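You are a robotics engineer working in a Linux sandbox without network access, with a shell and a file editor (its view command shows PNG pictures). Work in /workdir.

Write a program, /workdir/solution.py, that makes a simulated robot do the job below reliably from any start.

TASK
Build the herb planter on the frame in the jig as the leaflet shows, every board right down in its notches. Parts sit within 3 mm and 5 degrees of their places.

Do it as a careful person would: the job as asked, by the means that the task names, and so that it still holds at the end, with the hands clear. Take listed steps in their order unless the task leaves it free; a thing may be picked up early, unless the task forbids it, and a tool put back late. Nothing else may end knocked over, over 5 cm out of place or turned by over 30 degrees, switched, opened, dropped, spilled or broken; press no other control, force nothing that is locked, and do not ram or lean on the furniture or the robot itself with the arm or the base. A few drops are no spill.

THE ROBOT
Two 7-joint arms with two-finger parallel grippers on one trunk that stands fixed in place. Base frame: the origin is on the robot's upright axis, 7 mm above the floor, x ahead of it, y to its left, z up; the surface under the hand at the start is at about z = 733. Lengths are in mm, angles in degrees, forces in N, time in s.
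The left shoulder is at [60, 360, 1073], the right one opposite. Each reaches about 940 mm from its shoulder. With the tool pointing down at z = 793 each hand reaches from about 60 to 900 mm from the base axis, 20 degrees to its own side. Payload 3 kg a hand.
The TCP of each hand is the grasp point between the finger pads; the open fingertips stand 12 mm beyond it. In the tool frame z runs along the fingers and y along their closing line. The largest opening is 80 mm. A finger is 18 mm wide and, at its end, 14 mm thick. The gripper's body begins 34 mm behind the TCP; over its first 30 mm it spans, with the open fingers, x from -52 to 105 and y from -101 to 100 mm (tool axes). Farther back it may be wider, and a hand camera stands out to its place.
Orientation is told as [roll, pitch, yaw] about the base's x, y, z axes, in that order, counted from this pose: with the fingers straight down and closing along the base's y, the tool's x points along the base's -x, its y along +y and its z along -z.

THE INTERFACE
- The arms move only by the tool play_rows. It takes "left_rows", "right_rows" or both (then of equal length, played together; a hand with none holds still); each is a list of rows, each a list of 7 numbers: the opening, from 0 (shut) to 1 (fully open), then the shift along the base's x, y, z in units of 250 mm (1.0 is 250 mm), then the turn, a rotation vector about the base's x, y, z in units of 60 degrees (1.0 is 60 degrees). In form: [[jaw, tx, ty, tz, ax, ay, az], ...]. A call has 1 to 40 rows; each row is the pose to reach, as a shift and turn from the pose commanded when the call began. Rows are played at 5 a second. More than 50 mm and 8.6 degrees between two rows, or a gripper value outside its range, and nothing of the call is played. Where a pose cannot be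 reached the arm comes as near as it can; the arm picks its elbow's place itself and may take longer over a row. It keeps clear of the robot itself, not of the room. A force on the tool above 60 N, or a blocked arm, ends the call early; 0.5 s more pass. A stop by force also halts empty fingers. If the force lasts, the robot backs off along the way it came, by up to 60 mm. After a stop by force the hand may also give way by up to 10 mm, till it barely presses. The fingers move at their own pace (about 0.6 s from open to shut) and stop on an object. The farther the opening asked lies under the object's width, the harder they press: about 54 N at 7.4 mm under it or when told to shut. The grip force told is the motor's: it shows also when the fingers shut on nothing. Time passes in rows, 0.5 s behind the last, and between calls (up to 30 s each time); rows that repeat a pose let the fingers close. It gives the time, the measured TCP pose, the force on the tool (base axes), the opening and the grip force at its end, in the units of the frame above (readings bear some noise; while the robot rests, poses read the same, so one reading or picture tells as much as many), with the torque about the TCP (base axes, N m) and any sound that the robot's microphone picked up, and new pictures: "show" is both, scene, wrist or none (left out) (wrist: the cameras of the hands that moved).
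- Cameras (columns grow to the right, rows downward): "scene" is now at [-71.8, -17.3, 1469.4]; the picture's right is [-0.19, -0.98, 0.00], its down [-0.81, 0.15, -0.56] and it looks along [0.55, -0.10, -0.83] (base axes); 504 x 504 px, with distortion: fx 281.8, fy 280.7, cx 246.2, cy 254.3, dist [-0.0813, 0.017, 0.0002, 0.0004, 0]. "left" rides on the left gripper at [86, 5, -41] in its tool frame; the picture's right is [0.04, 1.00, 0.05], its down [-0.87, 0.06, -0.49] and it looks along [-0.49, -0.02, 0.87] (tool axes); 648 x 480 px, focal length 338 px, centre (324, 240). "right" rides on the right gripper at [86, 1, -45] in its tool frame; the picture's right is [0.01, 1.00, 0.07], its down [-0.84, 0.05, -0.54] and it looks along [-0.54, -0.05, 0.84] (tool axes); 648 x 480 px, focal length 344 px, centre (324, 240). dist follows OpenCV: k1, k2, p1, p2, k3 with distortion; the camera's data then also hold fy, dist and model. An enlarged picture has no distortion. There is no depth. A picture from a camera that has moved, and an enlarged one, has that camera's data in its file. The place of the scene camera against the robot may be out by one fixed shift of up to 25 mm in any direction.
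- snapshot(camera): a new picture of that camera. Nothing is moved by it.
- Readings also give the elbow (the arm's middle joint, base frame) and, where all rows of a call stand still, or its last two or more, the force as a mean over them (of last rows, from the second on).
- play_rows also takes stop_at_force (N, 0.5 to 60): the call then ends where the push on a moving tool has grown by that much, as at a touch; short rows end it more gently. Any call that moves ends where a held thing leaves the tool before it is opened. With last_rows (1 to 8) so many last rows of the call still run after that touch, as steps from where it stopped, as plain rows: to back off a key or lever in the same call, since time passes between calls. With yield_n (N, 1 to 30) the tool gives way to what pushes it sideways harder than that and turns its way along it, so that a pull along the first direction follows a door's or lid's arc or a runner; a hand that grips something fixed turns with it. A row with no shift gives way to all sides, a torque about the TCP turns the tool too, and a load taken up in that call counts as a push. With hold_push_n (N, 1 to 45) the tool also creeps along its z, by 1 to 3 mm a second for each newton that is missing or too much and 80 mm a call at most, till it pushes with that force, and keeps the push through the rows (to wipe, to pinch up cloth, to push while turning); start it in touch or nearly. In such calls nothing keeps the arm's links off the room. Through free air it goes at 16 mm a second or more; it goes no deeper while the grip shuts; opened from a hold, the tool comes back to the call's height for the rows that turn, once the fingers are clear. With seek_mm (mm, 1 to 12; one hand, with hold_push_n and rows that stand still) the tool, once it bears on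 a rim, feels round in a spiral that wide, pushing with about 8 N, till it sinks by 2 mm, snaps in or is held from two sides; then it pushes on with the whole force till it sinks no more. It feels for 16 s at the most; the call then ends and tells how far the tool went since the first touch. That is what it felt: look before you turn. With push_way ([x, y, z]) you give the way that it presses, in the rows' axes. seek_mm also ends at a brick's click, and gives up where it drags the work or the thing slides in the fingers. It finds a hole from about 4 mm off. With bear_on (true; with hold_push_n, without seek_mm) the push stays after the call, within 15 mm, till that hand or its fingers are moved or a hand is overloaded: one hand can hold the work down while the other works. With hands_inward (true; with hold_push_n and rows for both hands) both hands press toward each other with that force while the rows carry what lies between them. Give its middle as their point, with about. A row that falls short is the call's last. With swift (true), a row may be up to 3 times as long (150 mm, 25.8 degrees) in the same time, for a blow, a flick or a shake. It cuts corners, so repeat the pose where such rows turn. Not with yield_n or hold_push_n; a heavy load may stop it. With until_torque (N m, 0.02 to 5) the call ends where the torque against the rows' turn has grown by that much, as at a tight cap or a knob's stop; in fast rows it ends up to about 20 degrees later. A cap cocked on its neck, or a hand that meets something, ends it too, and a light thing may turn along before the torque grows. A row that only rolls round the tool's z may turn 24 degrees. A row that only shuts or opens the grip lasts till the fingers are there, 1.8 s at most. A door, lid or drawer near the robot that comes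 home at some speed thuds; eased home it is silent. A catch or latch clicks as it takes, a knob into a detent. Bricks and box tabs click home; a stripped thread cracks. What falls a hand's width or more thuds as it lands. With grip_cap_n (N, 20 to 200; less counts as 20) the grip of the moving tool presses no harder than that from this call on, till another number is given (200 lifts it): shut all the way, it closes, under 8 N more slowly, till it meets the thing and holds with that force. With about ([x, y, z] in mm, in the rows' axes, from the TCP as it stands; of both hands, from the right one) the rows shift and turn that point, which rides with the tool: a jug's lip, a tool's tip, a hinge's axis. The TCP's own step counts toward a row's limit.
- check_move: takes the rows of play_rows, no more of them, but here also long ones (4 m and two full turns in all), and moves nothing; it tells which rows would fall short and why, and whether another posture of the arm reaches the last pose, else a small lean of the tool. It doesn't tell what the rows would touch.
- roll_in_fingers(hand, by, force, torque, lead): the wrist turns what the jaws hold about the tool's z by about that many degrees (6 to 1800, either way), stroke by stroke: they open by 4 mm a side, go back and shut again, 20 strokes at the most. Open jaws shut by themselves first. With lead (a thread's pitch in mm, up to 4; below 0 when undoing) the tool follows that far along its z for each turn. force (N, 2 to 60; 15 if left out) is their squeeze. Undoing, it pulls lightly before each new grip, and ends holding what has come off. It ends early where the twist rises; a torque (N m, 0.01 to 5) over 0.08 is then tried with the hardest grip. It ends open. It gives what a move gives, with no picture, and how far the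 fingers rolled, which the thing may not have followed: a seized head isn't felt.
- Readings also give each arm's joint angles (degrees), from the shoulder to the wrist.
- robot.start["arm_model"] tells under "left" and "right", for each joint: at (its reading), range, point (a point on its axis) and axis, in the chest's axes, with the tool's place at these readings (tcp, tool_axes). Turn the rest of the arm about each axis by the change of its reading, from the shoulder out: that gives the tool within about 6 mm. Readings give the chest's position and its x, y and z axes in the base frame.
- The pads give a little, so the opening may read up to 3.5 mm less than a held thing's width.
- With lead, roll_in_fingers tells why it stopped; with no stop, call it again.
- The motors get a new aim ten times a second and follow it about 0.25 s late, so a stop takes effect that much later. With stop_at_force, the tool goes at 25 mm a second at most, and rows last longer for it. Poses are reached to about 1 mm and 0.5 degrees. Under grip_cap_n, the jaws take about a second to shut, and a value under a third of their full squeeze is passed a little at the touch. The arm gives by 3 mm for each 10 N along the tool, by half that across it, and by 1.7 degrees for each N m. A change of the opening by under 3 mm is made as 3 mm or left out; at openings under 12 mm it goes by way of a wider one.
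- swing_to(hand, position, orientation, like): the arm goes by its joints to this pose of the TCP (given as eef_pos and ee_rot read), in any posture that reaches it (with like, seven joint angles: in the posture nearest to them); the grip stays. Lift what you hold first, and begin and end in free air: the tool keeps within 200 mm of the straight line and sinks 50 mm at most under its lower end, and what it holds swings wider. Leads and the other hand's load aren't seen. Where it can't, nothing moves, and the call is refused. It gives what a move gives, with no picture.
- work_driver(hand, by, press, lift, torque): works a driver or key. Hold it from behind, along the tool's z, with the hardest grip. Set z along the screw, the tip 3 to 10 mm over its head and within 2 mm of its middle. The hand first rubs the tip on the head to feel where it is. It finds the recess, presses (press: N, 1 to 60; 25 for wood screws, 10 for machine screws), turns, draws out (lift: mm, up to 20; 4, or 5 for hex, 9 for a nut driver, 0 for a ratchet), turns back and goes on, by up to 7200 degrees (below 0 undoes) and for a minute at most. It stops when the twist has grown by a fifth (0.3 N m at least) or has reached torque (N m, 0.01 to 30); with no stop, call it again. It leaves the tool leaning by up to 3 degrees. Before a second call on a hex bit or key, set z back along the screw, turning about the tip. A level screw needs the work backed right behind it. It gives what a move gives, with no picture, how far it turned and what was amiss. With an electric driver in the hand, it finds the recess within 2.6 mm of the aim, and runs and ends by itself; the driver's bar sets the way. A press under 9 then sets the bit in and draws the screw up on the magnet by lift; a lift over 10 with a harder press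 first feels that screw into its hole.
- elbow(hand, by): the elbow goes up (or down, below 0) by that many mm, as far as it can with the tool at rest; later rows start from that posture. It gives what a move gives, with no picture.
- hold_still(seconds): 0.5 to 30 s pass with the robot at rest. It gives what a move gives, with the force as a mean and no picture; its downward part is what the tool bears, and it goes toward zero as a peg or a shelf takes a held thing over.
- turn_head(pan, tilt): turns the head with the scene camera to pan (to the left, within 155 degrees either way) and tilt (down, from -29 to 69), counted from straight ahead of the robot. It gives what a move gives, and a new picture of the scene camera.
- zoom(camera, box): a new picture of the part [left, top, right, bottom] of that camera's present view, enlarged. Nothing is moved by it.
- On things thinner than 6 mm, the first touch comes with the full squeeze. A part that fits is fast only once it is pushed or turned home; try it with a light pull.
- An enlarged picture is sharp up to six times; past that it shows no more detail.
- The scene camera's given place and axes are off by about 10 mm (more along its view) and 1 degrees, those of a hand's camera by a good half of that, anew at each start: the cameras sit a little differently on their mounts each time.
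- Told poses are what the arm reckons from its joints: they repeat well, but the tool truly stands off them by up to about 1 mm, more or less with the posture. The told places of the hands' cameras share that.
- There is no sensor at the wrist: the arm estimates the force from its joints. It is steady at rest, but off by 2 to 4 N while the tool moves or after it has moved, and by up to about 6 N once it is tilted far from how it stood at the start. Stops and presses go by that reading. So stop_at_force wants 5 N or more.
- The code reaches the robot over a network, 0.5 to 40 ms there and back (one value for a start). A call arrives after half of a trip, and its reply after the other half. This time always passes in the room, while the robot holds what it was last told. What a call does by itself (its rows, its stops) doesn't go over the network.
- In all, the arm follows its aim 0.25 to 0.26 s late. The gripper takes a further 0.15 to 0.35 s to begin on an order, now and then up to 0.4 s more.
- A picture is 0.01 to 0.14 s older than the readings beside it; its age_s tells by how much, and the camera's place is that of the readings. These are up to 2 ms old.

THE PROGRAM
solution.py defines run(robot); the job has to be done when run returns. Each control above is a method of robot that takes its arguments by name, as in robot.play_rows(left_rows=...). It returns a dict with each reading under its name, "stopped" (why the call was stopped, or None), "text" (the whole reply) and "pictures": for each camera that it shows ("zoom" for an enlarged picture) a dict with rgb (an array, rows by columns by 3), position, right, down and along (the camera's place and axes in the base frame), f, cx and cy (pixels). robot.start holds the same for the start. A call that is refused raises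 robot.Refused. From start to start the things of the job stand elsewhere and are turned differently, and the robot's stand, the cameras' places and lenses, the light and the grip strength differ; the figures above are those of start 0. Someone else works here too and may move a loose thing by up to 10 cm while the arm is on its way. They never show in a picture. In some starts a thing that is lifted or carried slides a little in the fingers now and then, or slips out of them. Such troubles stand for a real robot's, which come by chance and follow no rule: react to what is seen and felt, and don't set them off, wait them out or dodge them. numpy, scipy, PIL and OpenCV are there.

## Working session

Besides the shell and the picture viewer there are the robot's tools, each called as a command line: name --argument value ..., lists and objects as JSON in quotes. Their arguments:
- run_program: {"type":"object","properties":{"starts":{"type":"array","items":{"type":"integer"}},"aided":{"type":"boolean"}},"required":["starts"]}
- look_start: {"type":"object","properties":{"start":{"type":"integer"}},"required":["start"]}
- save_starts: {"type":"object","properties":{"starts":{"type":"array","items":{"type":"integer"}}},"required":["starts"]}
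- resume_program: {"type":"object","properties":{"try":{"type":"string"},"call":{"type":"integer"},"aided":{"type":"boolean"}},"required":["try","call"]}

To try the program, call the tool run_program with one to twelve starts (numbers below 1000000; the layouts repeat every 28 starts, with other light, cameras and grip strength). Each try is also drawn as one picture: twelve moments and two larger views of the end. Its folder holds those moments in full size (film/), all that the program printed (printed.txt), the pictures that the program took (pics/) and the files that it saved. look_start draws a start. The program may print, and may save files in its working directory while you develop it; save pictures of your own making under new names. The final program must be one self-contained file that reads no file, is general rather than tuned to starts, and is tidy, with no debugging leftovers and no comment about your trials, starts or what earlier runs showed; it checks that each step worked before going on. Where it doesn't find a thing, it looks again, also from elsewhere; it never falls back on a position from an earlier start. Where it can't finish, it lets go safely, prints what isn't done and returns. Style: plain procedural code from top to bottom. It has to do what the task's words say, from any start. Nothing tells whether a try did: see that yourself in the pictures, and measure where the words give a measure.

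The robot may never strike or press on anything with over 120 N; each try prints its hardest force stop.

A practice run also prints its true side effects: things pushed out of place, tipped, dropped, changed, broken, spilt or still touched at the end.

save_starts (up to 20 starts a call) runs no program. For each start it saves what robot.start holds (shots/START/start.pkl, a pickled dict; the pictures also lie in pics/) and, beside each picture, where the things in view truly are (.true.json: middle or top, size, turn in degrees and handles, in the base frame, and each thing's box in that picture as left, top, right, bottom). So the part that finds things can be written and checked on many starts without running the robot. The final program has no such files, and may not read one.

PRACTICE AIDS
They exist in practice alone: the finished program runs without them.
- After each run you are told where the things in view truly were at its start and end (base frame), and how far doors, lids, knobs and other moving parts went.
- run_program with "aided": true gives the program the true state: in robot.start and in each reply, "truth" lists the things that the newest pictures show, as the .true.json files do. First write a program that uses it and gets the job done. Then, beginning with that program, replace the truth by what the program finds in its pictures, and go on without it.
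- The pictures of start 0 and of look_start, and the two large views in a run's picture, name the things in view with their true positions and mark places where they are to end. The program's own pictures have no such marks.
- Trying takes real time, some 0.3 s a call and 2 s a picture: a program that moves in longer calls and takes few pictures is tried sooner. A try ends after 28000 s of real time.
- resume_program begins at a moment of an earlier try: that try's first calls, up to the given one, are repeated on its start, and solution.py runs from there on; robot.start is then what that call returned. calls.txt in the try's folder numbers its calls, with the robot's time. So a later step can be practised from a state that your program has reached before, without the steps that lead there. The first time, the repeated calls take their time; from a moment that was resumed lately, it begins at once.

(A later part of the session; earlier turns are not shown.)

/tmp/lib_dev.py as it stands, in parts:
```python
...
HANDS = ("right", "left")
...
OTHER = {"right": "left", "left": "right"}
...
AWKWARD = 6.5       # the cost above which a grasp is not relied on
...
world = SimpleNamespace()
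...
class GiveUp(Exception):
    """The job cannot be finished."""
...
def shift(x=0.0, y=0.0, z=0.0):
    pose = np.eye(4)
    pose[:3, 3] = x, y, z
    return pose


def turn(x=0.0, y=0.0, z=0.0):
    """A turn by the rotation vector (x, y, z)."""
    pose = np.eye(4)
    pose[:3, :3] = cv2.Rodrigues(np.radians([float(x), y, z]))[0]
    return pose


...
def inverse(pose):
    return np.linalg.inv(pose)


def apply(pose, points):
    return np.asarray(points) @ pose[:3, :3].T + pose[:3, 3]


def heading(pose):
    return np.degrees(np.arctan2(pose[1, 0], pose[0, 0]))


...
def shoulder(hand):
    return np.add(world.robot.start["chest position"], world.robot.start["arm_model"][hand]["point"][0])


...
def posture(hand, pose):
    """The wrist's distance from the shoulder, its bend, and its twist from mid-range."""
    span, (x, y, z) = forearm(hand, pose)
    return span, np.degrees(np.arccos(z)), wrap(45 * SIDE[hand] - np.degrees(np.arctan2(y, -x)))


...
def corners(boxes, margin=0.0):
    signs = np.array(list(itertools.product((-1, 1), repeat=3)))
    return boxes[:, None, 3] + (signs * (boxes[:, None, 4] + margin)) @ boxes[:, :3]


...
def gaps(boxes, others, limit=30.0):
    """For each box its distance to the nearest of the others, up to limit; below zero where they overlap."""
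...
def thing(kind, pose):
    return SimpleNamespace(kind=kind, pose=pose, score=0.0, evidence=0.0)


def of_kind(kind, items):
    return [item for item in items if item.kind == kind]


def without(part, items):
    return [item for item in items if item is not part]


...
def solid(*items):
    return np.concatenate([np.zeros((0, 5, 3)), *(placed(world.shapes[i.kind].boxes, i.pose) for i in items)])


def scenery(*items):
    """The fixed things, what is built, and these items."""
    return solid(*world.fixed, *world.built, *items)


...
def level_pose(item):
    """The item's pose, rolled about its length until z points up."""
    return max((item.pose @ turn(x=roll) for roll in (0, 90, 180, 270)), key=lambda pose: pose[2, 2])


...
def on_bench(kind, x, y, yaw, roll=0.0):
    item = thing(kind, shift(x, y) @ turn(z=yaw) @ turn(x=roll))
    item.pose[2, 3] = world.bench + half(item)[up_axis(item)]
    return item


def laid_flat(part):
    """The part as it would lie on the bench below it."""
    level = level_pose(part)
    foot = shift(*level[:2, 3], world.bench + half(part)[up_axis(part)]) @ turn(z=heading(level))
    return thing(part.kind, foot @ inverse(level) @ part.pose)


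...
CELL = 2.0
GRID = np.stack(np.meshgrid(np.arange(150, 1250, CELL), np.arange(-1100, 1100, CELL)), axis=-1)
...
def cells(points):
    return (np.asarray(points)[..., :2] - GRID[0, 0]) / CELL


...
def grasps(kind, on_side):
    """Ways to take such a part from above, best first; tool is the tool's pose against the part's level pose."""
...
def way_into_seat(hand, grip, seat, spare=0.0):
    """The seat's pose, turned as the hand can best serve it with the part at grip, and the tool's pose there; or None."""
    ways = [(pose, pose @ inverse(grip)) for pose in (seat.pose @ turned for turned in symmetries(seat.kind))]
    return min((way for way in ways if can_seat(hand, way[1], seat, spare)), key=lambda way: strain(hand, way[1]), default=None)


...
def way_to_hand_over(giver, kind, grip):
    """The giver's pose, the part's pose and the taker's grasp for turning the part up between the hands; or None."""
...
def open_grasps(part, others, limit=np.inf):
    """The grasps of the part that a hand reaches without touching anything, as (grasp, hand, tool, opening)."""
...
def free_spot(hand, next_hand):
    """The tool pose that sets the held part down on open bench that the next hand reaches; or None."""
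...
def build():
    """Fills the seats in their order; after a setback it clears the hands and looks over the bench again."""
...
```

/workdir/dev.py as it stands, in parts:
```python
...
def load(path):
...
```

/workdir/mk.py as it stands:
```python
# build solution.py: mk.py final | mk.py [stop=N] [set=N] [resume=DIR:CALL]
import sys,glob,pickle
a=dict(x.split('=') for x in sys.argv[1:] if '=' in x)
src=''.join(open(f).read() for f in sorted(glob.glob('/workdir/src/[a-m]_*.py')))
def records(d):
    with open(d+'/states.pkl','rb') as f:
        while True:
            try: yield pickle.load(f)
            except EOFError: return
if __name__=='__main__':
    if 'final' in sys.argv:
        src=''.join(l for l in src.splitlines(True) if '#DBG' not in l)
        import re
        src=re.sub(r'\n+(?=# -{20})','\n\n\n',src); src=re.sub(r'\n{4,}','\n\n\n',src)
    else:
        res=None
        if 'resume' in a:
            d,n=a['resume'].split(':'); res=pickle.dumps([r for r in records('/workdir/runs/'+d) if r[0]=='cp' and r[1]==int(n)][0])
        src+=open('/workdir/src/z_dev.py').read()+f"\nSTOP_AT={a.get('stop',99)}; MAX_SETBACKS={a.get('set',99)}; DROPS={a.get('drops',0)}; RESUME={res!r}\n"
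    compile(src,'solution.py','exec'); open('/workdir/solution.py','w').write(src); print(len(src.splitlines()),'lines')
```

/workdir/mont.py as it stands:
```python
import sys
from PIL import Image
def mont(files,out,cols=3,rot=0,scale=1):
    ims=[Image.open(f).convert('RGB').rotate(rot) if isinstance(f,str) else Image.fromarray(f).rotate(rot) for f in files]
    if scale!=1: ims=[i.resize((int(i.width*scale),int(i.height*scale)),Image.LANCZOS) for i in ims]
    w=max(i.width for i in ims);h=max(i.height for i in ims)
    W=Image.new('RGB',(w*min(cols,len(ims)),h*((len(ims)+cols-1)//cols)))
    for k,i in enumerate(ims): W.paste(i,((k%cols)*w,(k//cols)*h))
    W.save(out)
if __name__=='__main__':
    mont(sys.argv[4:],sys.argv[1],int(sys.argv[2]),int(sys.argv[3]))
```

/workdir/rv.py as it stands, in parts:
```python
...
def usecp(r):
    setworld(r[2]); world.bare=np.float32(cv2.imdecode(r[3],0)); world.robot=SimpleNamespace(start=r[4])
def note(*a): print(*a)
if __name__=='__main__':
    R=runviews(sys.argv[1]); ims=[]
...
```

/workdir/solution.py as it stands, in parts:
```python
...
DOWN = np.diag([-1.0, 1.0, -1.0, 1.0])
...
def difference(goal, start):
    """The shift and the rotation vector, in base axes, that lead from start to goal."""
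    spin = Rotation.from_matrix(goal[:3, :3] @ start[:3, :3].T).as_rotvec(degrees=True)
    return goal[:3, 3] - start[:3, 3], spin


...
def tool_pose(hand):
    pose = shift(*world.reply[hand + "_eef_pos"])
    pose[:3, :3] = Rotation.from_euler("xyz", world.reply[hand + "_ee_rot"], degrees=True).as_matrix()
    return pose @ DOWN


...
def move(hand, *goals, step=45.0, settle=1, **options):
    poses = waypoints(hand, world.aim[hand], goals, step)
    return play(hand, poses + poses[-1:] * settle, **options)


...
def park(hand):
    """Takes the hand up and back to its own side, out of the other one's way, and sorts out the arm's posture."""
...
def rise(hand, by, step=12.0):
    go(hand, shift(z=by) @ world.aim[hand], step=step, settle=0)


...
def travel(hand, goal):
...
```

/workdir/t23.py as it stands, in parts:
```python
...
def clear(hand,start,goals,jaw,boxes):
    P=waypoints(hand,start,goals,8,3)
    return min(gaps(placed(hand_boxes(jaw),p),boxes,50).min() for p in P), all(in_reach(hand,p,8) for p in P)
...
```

View /tmp/lay.png

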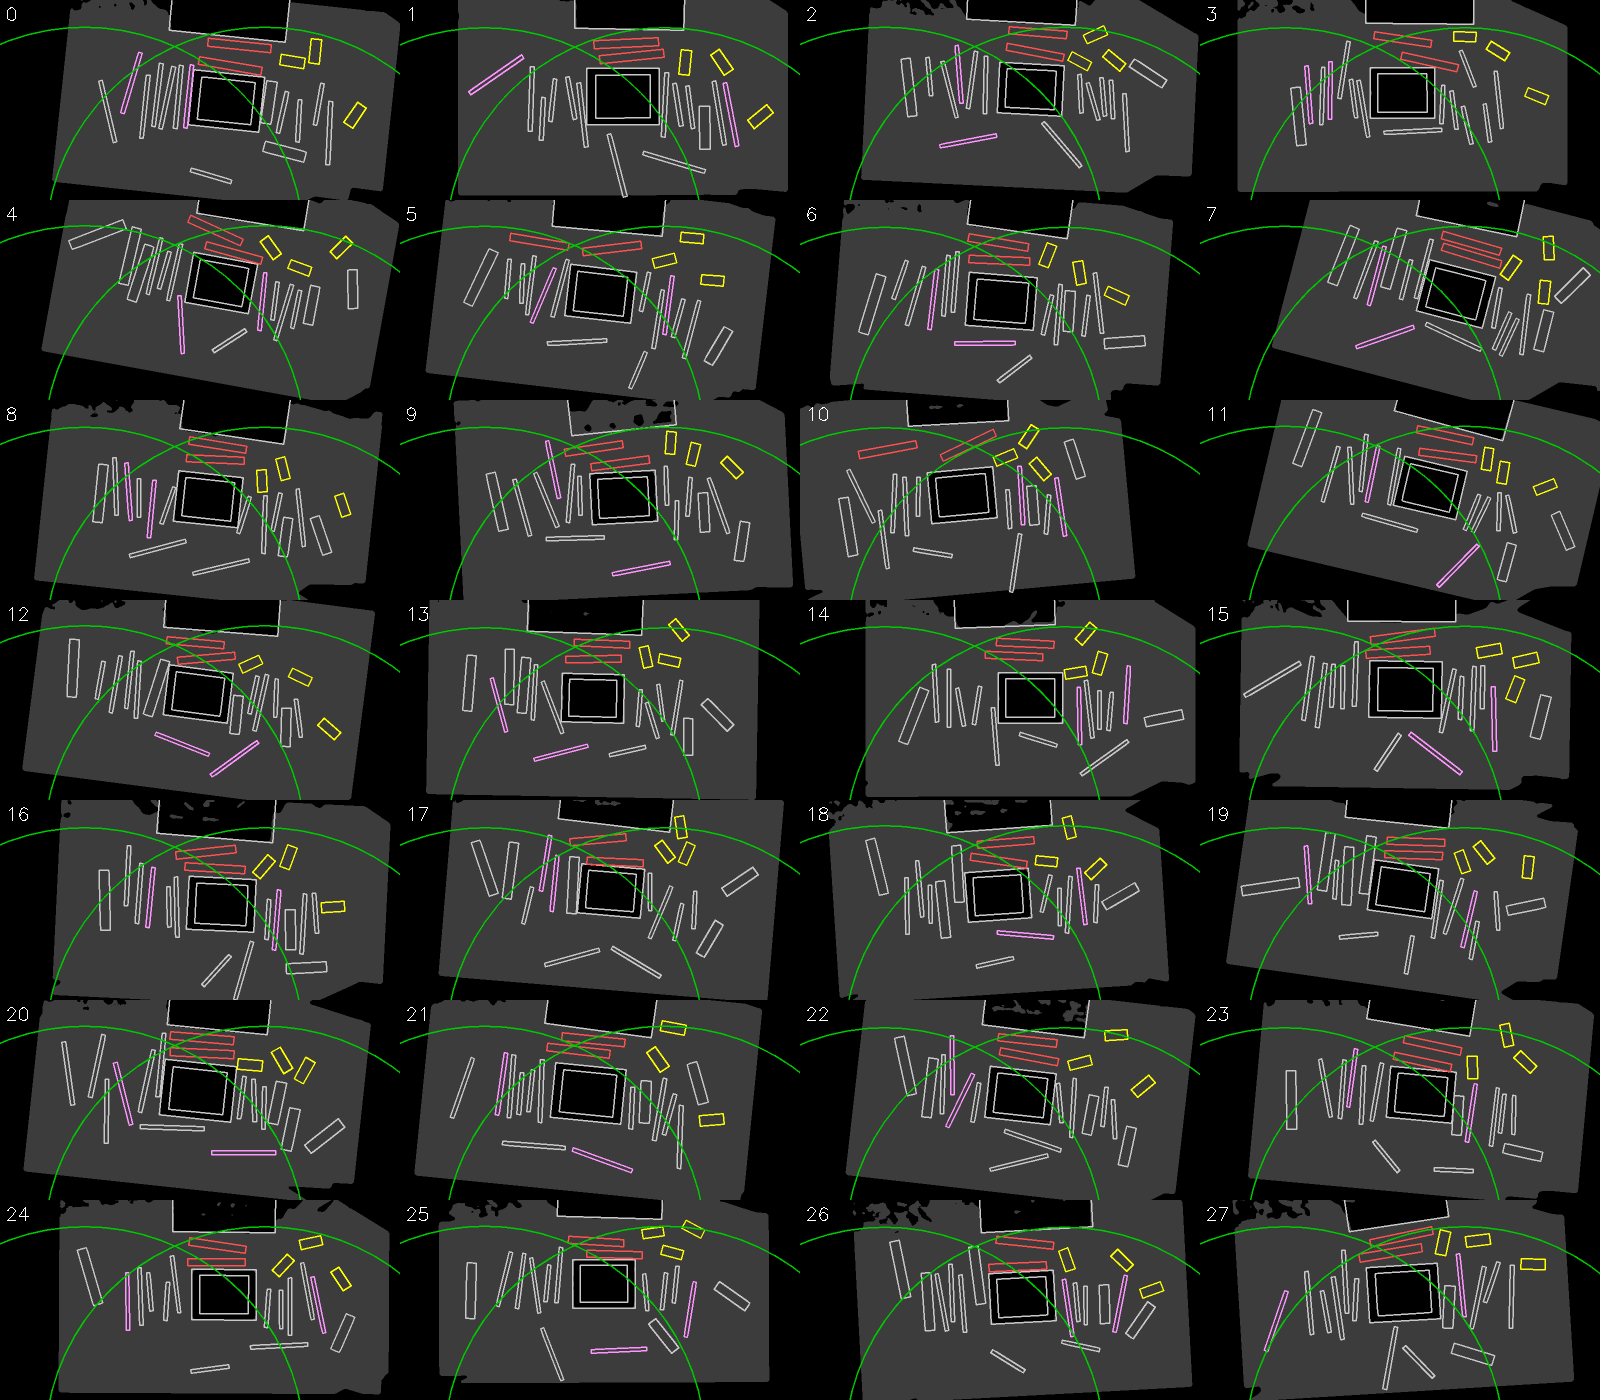

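```bash
cd /workdir && cat > sim.py <<'E'
# kinematic replay of the planner: sim.py real | sim.py FROM TO [stop] ; v=1 for details
from rv import *
import dev,copy,os
L=pickle.load(open('/workdir/layouts.pkl','rb'))
V=int(os.environ.get('v',0)); LIM=float(os.environ.get('lim',945))
def far(p): return min(np.linalg.norm(p.pose[:3,3]-shoulder(h)) for h in HANDS)
def make(seed):
    if seed<28: usecp(copy.deepcopy(L[seed])); grasps.cache_clear(); return
    rng=np.random.default_rng(seed)
    while True:
        a,b=rng.integers(28,size=2); B=L[b][2]['jig'].pose
        usecp(copy.deepcopy(L[a]))
        z=rng.uniform(730,750)
        J=shift(*(B[:2,3]+rng.normal(size=2)*(12,30)),z)@turn(z=heading(B)+rng.normal()*2.5)
        T=J@inverse(shift(*world.jig.pose[:2,3],world.bench)@turn(z=heading(world.jig.pose))); world.bench=z
        for p in world.fixed+world.loose: p.pose=T@p.pose
        ok=True
        slats=of_kind('slat',world.loose); world.loose=[p for p in world.loose if p.kind!='slat']
        for p in of_kind('cap',world.loose)+[p for p in world.loose if p.kind!='cap']+of_kind('cap',world.loose):
            for _ in range(6):
                q=thing(p.kind,shift(*p.pose[:3,3])@shift(*rng.normal(size=2)*(12,25) if p.kind=='cap' else rng.normal(size=2)*(25,8)))
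                q.pose=q.pose@turn(z=rng.normal()*4)@shift(*-p.pose[:3,3])@p.pose
                o=scenery(*without(p,world.loose))
                if gaps(solid(q),o).min()>min(gaps(solid(p),o).min()-1,10) and far(q)<LIM and (inverse(J)@q.pose)[1,3]>-310: p.pose=q.pose; break
        if max(map(far,world.loose))>LIM: continue
        for i in range(3):
            for n in range(400):
                q=on_bench('slat',*apply(J,(rng.uniform(170,520),rng.uniform(-20,305),0))[:2],rng.uniform(0,180))
                if far(q)<LIM and gaps(solid(q),scenery(*world.loose)).min()>10 and (i or seed%2 or n>200 or far(q)>905): break
            world.loose.append(q)
        src=cells(apply(inverse(T),np.dstack([GRID,np.full(GRID.shape[:2],z)]))).astype(np.float32)
        world.bare=cv2.remap(world.bare,src,None,cv2.INTER_LINEAR); grasps.cache_clear()
        return
EV=[]
def say(*a):
    EV.append(a)
    if V: print('   ',len(world.built),*a,flush=True)
def pick_(plan):
    say('pick',plan.hand,plan.part.kind,plan.part.pose[:2,3].round(),round(float(plan.grasp.cost),1),plan.serves)
    world.held[plan.hand]=thing(plan.part.kind,plan.grip); world.loose=without(plan.part,world.loose)
def hand_over_(giver):
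    taker,kind=OTHER[giver],world.held[giver].kind
    tool,station,grasp=way_to_hand_over(giver,kind,world.held[giver].pose)
    world.held[taker]=thing(kind,inverse(grasp.tool)); world.held[giver]=None; return taker
def put_in_(hand,seat):
    if not way_into_seat(hand,world.held[hand].pose,seat): return False
    world.held[hand]=None; world.built.append(thing(seat.kind,seat.pose)); return True
def set_down_(hand,nxt):
    tool=free_spot(hand,nxt)
    if tool is None: raise GiveUp('no room')
    p=laid_flat(thing(world.held[hand].kind,tool@world.held[hand].pose)); world.loose.append(p); world.held[hand]=None
    say('down',p.pose[:2,3].round())
def slide_(part,hand,tool,pull):
    say('slide',hand,part.kind,part.pose[:2,3].round(),pull[:2,3].round(),np.round(posture(hand,tool)),tool[:3,2].round(2),(inverse(level_pose(part))@tool)[:2,3].round())
    part.pose=pull@part.pose
class Stop(Exception): pass
def run_(seed,stop=99):
    make(seed); EV.clear(); t=time.process_time()
    def cp():
        if len(world.built)>=stop: raise Stop
    def again(k): raise GiveUp('setback')
    dev.pick,dev.hand_over,dev.put_in,dev.set_down,dev.slide=pick_,hand_over_,put_in_,set_down_,slide_
    dev.check_seated=lambda *a:None; dev.checkpoint=cp; dev.note=lambda *a:say(*a); dev.clear_hands=lambda:None; dev.survey_again=again
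    f=max(map(far,world.loose)); res='ok'
    try: dev.build()
    except Stop: pass
    except GiveUp as e:
        res='FAIL %s; shut: %s'%(e,[(p.kind,p.pose[:2,3].round().tolist(),round(far(p))) for p in world.loose if not any(open_grasps(p,[],AWKWARD))])
    n=lambda k:sum(e[0]==k for e in EV)
    print(seed,res,'built',len(world.built),'far %d'%f,'slides',n('slide'),'downs',n('down'),'awkward',[e[4] for e in EV if e[0]=='pick' and e[4]>AWKWARD][:6],'cpu %d'%(time.process_time()-t),flush=True)
def picture(k=1):
    im=np.dstack([np.uint8(world.bare>0)*60]*3)
    for it in world.fixed+world.loose:
        c={'slat':(255,255,0),'cap':(255,80,80),'strip':(255,150,255)}.get(it.kind,(200,200,200))
        cv2.polylines(im,[cv2.convexHull(cells(corners(solid(it))).reshape(-1,2).round().astype(np.int32))],True,c,1)
    for h in HANDS: cv2.circle(im,tuple(cells(shoulder(h)).astype(int)),int(np.sqrt(940**2-(1073-world.bench-8)**2)/CELL),(0,200,0),1)
    return np.ascontiguousarray(im.transpose(1,0,2)[::-1,::-1][100:500,200:1000])
if __name__=='__main__':
    stop=int(os.environ.get('stop',99))
    for a in sys.argv[1:]:
        for s in range(*map(int,a.split(':'))) if ':' in a else [int(a)]: run_(s,stop)
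E
export OMP_NUM_THREADS=1 OPENBLAS_NUM_THREADS=1; (python sim.py 0:28:2 > /tmp/s0.txt 2>&1 & python sim.py 1:28:2 > /tmp/s1.txt 2>&1; wait); sort -n /tmp/s0.txt /tmp/s1.txt
```

```text
0 ok built 19 far 877 slides 1 downs 5 awkward [8.2] cpu 17
1 ok built 19 far 894 slides 0 downs 2 awkward [9.6] cpu 9
2 ok built 19 far 925 slides 3 downs 3 awkward [8.4] cpu 16
3 ok built 19 far 928 slides 2 downs 3 awkward [] cpu 11
4 ok built 19 far 943 slides 0 downs 6 awkward [7.5, 6.9, 7.4] cpu 17
5 ok built 19 far 909 slides 3 downs 3 awkward [] cpu 13
6 ok built 19 far 923 slides 1 downs 4 awkward [9.9] cpu 15
7 ok built 19 far 920 slides 1 downs 7 awkward [9.9] cpu 18
8 ok built 19 far 891 slides 1 downs 3 awkward [10.6] cpu 15
9 ok built 19 far 906 slides 1 downs 4 awkward [] cpu 14
10 ok built 19 far 934 slides 0 downs 3 awkward [6.9] cpu 10
11 ok built 19 far 910 slides 1 downs 5 awkward [10.8] cpu 17
12 ok built 19 far 920 slides 1 downs 5 awkward [] cpu 16
13 ok built 19 far 931 slides 1 downs 5 awkward [7.6] cpu 17
14 ok built 19 far 920 slides 1 downs 2 awkward [9.9] cpu 12
15 ok built 19 far 933 slides 1 downs 2 awkward [] cpu 15
16 ok built 19 far 879 slides 1 downs 5 awkward [6.9] cpu 13
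17 ok built 19 far 942 slides 1 downs 7 awkward [8.1, 7.4] cpu 17
18 ok built 19 far 935 slides 1 downs 6 awkward [7.3] cpu 15
19 ok built 19 far 907 slides 0 downs 5 awkward [12.4] cpu 17
20 ok built 19 far 928 slides 1 downs 4 awkward [] cpu 16
21 FAIL a floor slat could not be fitted; shut: [('slat', [937.0, -394.0], 933)] built 0 far 932 slides 1 downs 30 awkward [] cpu 30
22 FAIL a floor slat could not be fitted; shut: [('slat', [909.0, -567.0], 935)] built 0 far 935 slides 1 downs 30 awkward [11.0] cpu 34
23 ok built 19 far 925 slides 1 downs 4 awkward [6.9] cpu 14
24 ok built 19 far 901 slides 2 downs 3 awkward [] cpu 13
25 ok built 19 far 934 slides 3 downs 5 awkward [12.6] cpu 19
26 ok built 19 far 895 slides 1 downs 6 awkward [] cpu 17
27 ok built 19 far 936 slides 2 downs 2 awkward [] cpu 10
```

```bash
cd /workdir && cat > par.sh <<'E'
# par.sh FROM TO OUT
export OMP_NUM_THREADS=1 OPENBLAS_NUM_THREADS=1
python sim.py $1:$2:2 > /tmp/s0.txt 2>&1 &
python sim.py $(($1+1)):$2:2 > /tmp/s1.txt 2>&1
wait; sort -n /tmp/s0.txt /tmp/s1.txt > $3; grep -c " ok " $3; grep -v " ok " $3
E
bash par.sh 100 160 /tmp/base.txt
```

```text
38


                                                                      ~~~~^^^^^^^^
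                                 ^^^^^^^^^^^^^^^^^^^
                     ^^^^^^^^^^^^^^^^^^^^^^^
         ~~~~~~~~~^^
    advance(next_seat())
    except (Setback, ValueError, world.robot.Refused) as setback:
    for s in range(*map(int,a.split(':'))) if ':' in a else [int(a)]: run_(s,stop)
    if tool is None: raise GiveUp('no room')
    return bring(plan)
    return free_up(min(shut_in or parts, key=lambda part: part.pose[0, 3]))
    set_down(hand, seat.hand if seat else hand)
    try: dev.build()
    ~~~~~~~^^^^^^^^^^^^^
    ~~~~~~~~^^^^^^^^^^^^^^^^^^^^^^^^^^^^^^^^^^^
  File "/tmp/lib_dev.py", line 1586, in bring
  File "/tmp/lib_dev.py", line 1602, in free_up
  File "/tmp/lib_dev.py", line 1622, in advance
  File "/tmp/lib_dev.py", line 1646, in build
  File "/tmp/lib_dev.py", line 1648, in build
  File "/workdir/sim.py", line 50, in set_down_
  File "/workdir/sim.py", line 65, in run_
  File "/workdir/sim.py", line 81, in <module>
AttributeError: 'types.SimpleNamespace' object has no attribute 'Refused'
During handling of the above exception, another exception occurred:
Traceback (most recent call last):
Traceback (most recent call last):
dev.GiveUp: no room
115 FAIL a floor slat could not be fitted; shut: [('slat', [902.0, -634.0], 942)] built 0 far 942 slides 1 downs 30 awkward [] cpu 30
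118 FAIL a floor slat could not be fitted; shut: [('slat', [919.0, -574.0], 940)] built 0 far 939 slides 0 downs 31 awkward [6.8] cpu 24
126 FAIL a floor slat could not be fitted; shut: [('slat', [904.0, -644.0], 945)] built 0 far 944 slides 1 downs 30 awkward [] cpu 28
136 FAIL a floor slat could not be fitted; shut: [('slat', [923.0, -179.0], 939)] built 0 far 939 slides 1 downs 30 awkward [] cpu 30
140 FAIL a floor slat could not be fitted; shut: [('slat', [941.0, -404.0], 940)] built 0 far 943 slides 1 downs 30 awkward [] cpu 31
142 FAIL a floor slat could not be fitted; shut: [('slat', [902.0, -601.0], 937)] built 0 far 936 slides 3 downs 28 awkward [] cpu 31
```

```bash
cd /workdir && sed -i 's/world.robot=SimpleNamespace(start=r\[4\])/world.robot=SimpleNamespace(start=r[4],Refused=KeyboardInterrupt)/' rv.py && python mk.py stop=99 && cat >> solution.py <<'E'

def build():
    hand='right'
    note(world.robot.start['arm_model'][hand]['range'])
    for bearing,dist,pitch,yaw in [(-14,935,34,180),(-14,940,40,180),(-20,945,44,180),(-14,948,48,180),(-14,945,44,172),(-14,945,42,188),(-14,952,48,180),(-14,940,40,165)]:
        z=world.bench+40; r=np.sqrt(dist**2-(1073-z)**2)
        spot=shoulder(hand)+(r*np.cos(np.radians(bearing)),r*np.sin(np.radians(bearing)),z-1073)
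        tool=shift(*spot)@turn(z=bearing+yaw)@turn(y=pitch)@shift(-9,0,12)@DOWN
        world.jaw[hand]=0.0
        note('TEST',bearing,dist,pitch,yaw,np.array(posture(hand,tool)))
        try:
            travel(hand,shift(z=60)@tool)
            for p in (shift(z=15)@tool,tool,shift(z=-7)@tool,shift(-20,-20,-7)@tool,shift(-60,-60,-7)@tool):
                ok=move(hand,p,step=5.0 if p[2,3]<tool[2,3]+1 else 45)
                note('  ',ok,np.concatenate(difference(tool_pose(hand),p)),world.reply[hand+'_joint angles'],np.array(posture(hand,p)),world.reply[hand+'_wrist_force'])
            rise(hand,60)
        except Setback as e: note('SETBACK',e)
        park(hand)
E
```

```text
1780 lines
```

run_program --starts '[12]' --aided true

```text
start 12: the program ran to its end; ended at 138 s after 72 calls; force stops 0; side effects: none; picture: runs/033_start12/film.png
truly, at the start (base frame, mm): floor slat middle [793.0, -304.0, 754.0], turned -65.0 degrees; floor slat middle [740.0, -503.0, 754.0], turned -117.0 degrees; floor slat middle [533.0, -619.0, 754.0], turned -132.0 degrees; long notched board middle [697.0, 73.0, 753.0], turned 162.0 degrees; long notched board middle [690.0, 148.0, 765.0], turned -3.0 degrees; short notched board middle [589.0, -247.0, 753.0], turned 174.0 degrees; short notched board middle [669.0, -315.0, 765.0], turned -12.0 degrees; long notched board middle [730.0, 182.0, 765.0], turned -6.0 degrees; long notched board middle [711.0, 236.0, 765.0], turned -10.0 degrees; short notched board middle [728.0, 298.0, 765.0], turned -10.0 degrees; short notched board middle [656.0, -405.0, 765.0], turned -2.0 degrees; long notched board middle [638.0, -344.0, 765.0], turned -13.0 degrees; long notched board middle [776.0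, 406.0, 753.0], turned -3.0 degrees; short notched board middle [540.0, -445.0, 753.0], turned 179.0 degrees; short notched board middle [576.0, -495.0, 765.0], turned 7.0 degrees; dowelled strip middle [473.0, -30.0, 763.0], turned 68.0 degrees
truly, at the end (base frame, mm): floor slat middle [793.0, -304.0, 754.0], turned -65.0 degrees; floor slat middle [740.0, -503.0, 754.0], turned -117.0 degrees; floor slat middle [533.0, -619.0, 754.0], turned -132.0 degrees; long notched board middle [697.0, 73.0, 753.0], turned 162.0 degrees; long notched board middle [690.0, 148.0, 765.0], turned -3.0 degrees; short notched board middle [589.0, -247.0, 753.0], turned 174.0 degrees; short notched board middle [669.0, -315.0, 765.0], turned -12.0 degrees; long notched board middle [730.0, 182.0, 765.0], turned -6.0 degrees; long notched board middle [711.0, 236.0, 765.0], turned -10.0 degrees; short notched board middle [728.0, 298.0, 765.0], turned -10.0 degrees; short notched board middle [656.0, -405.0, 765.0], turned -2.0 degrees; long notched board middle [638.0, -344.0, 765.0], turned -13.0 degrees; long notched board middle [776.0, 406.0, 753.0], turned -3.0 degrees; short notched board middle [540.0, -445.0, 753.0], turned 179.0 degrees; short notched board middle [576.0, -495.0, 765.0], turned 7.0 degrees; dowelled strip middle [473.0, -30.0, 763.0], turned 68.0 degrees
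```

```bash
cd /workdir && cat runs/033_start12/log.txt | cut -c1-200
```

```text
  39   50.8 fingers right [-0.69  5.32 -6.63] [ 0.34 -0.22 -0.46] 1.36
  39   50.8 fingers left [-0.6   7.4  -4.36] [-0.04 -0.96 -0.31] 1.26
  59   83.8 loose [3, 6, 6, 2, 2] [0.76 0.77 0.78] 0.86 0
  59   83.8 [[-164.0, 164.0], [-99.0, 99.0], [-164.0, 164.0], [6.0, 174.0], [-164.0, 164.0], [-33.0, 179.0], [-209.0, 119.0]]
  59   83.8 TEST -14 935 34 180 [717.72  27.81 135.  ]
  59   83.8 DETOUR [-6.0, -53.6, -2.2, 163.0, -1.9, 70.6, -66.6] [ 924.49 -575.59  861.39] [array([278.9 ,   9.87,   0.68]), array([819.12, 112.61, 135.  ])]
  63  112.1 SHORT [-80.66  10.64  -0.2 ] [  -0.02   -0.12 -120.91] [-25.0, 76.0, 8.1, 27.2, 18.0, 99.0, 50.2] [787.86  96.85   9.59] 
  63  112.1 SETBACK the right hand did not reach
  64  113.3 SHORT [ -1.9   1.1 -78.6] [-0.02 -0.27 -0.17] [-26.3, 70.4, 12.0, 26.3, 15.6, 104.7, 53.4] [733.96 111.13 -98.89] 
  64  113.3 SWING right [-26.3, 70.4, 12.0, 26.3, 15.6, 104.7, 53.4]
  65  117.8 swung [-6.9, -53.4, -1.5, 162.9, -1.0, 70.6, -67.5]
  65  117.8 TEST -14 940 40 180 [714.38  17.71 135.  ]
  65  117.8 DETOUR [-6.9, -53.4, -1.5, 162.9, -1.0, 70.6, -67.5] [ 928.06 -576.48  861.39] [array([281.02,  13.46,   0.73]), array([843.08, 118.2 , 135.  ])]
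  71  132.8 SHORT [ -1.1   1.2 -60.3] [-0.12 -0.42 -0.22] [-28.9, 72.1, 16.7, 22.8, 18.0, 107.6, 60.0] [ 730.75  111.83 -104.22] 
  71  132.8 SWING right [-28.9, 72.1, 16.7, 22.8, 18.0, 107.6, 60.0]
  72  138.2 swung [-6.4, -53.4, -1.8, 162.9, -1.5, 70.5, -66.9]
  72  138.2 END 0
```

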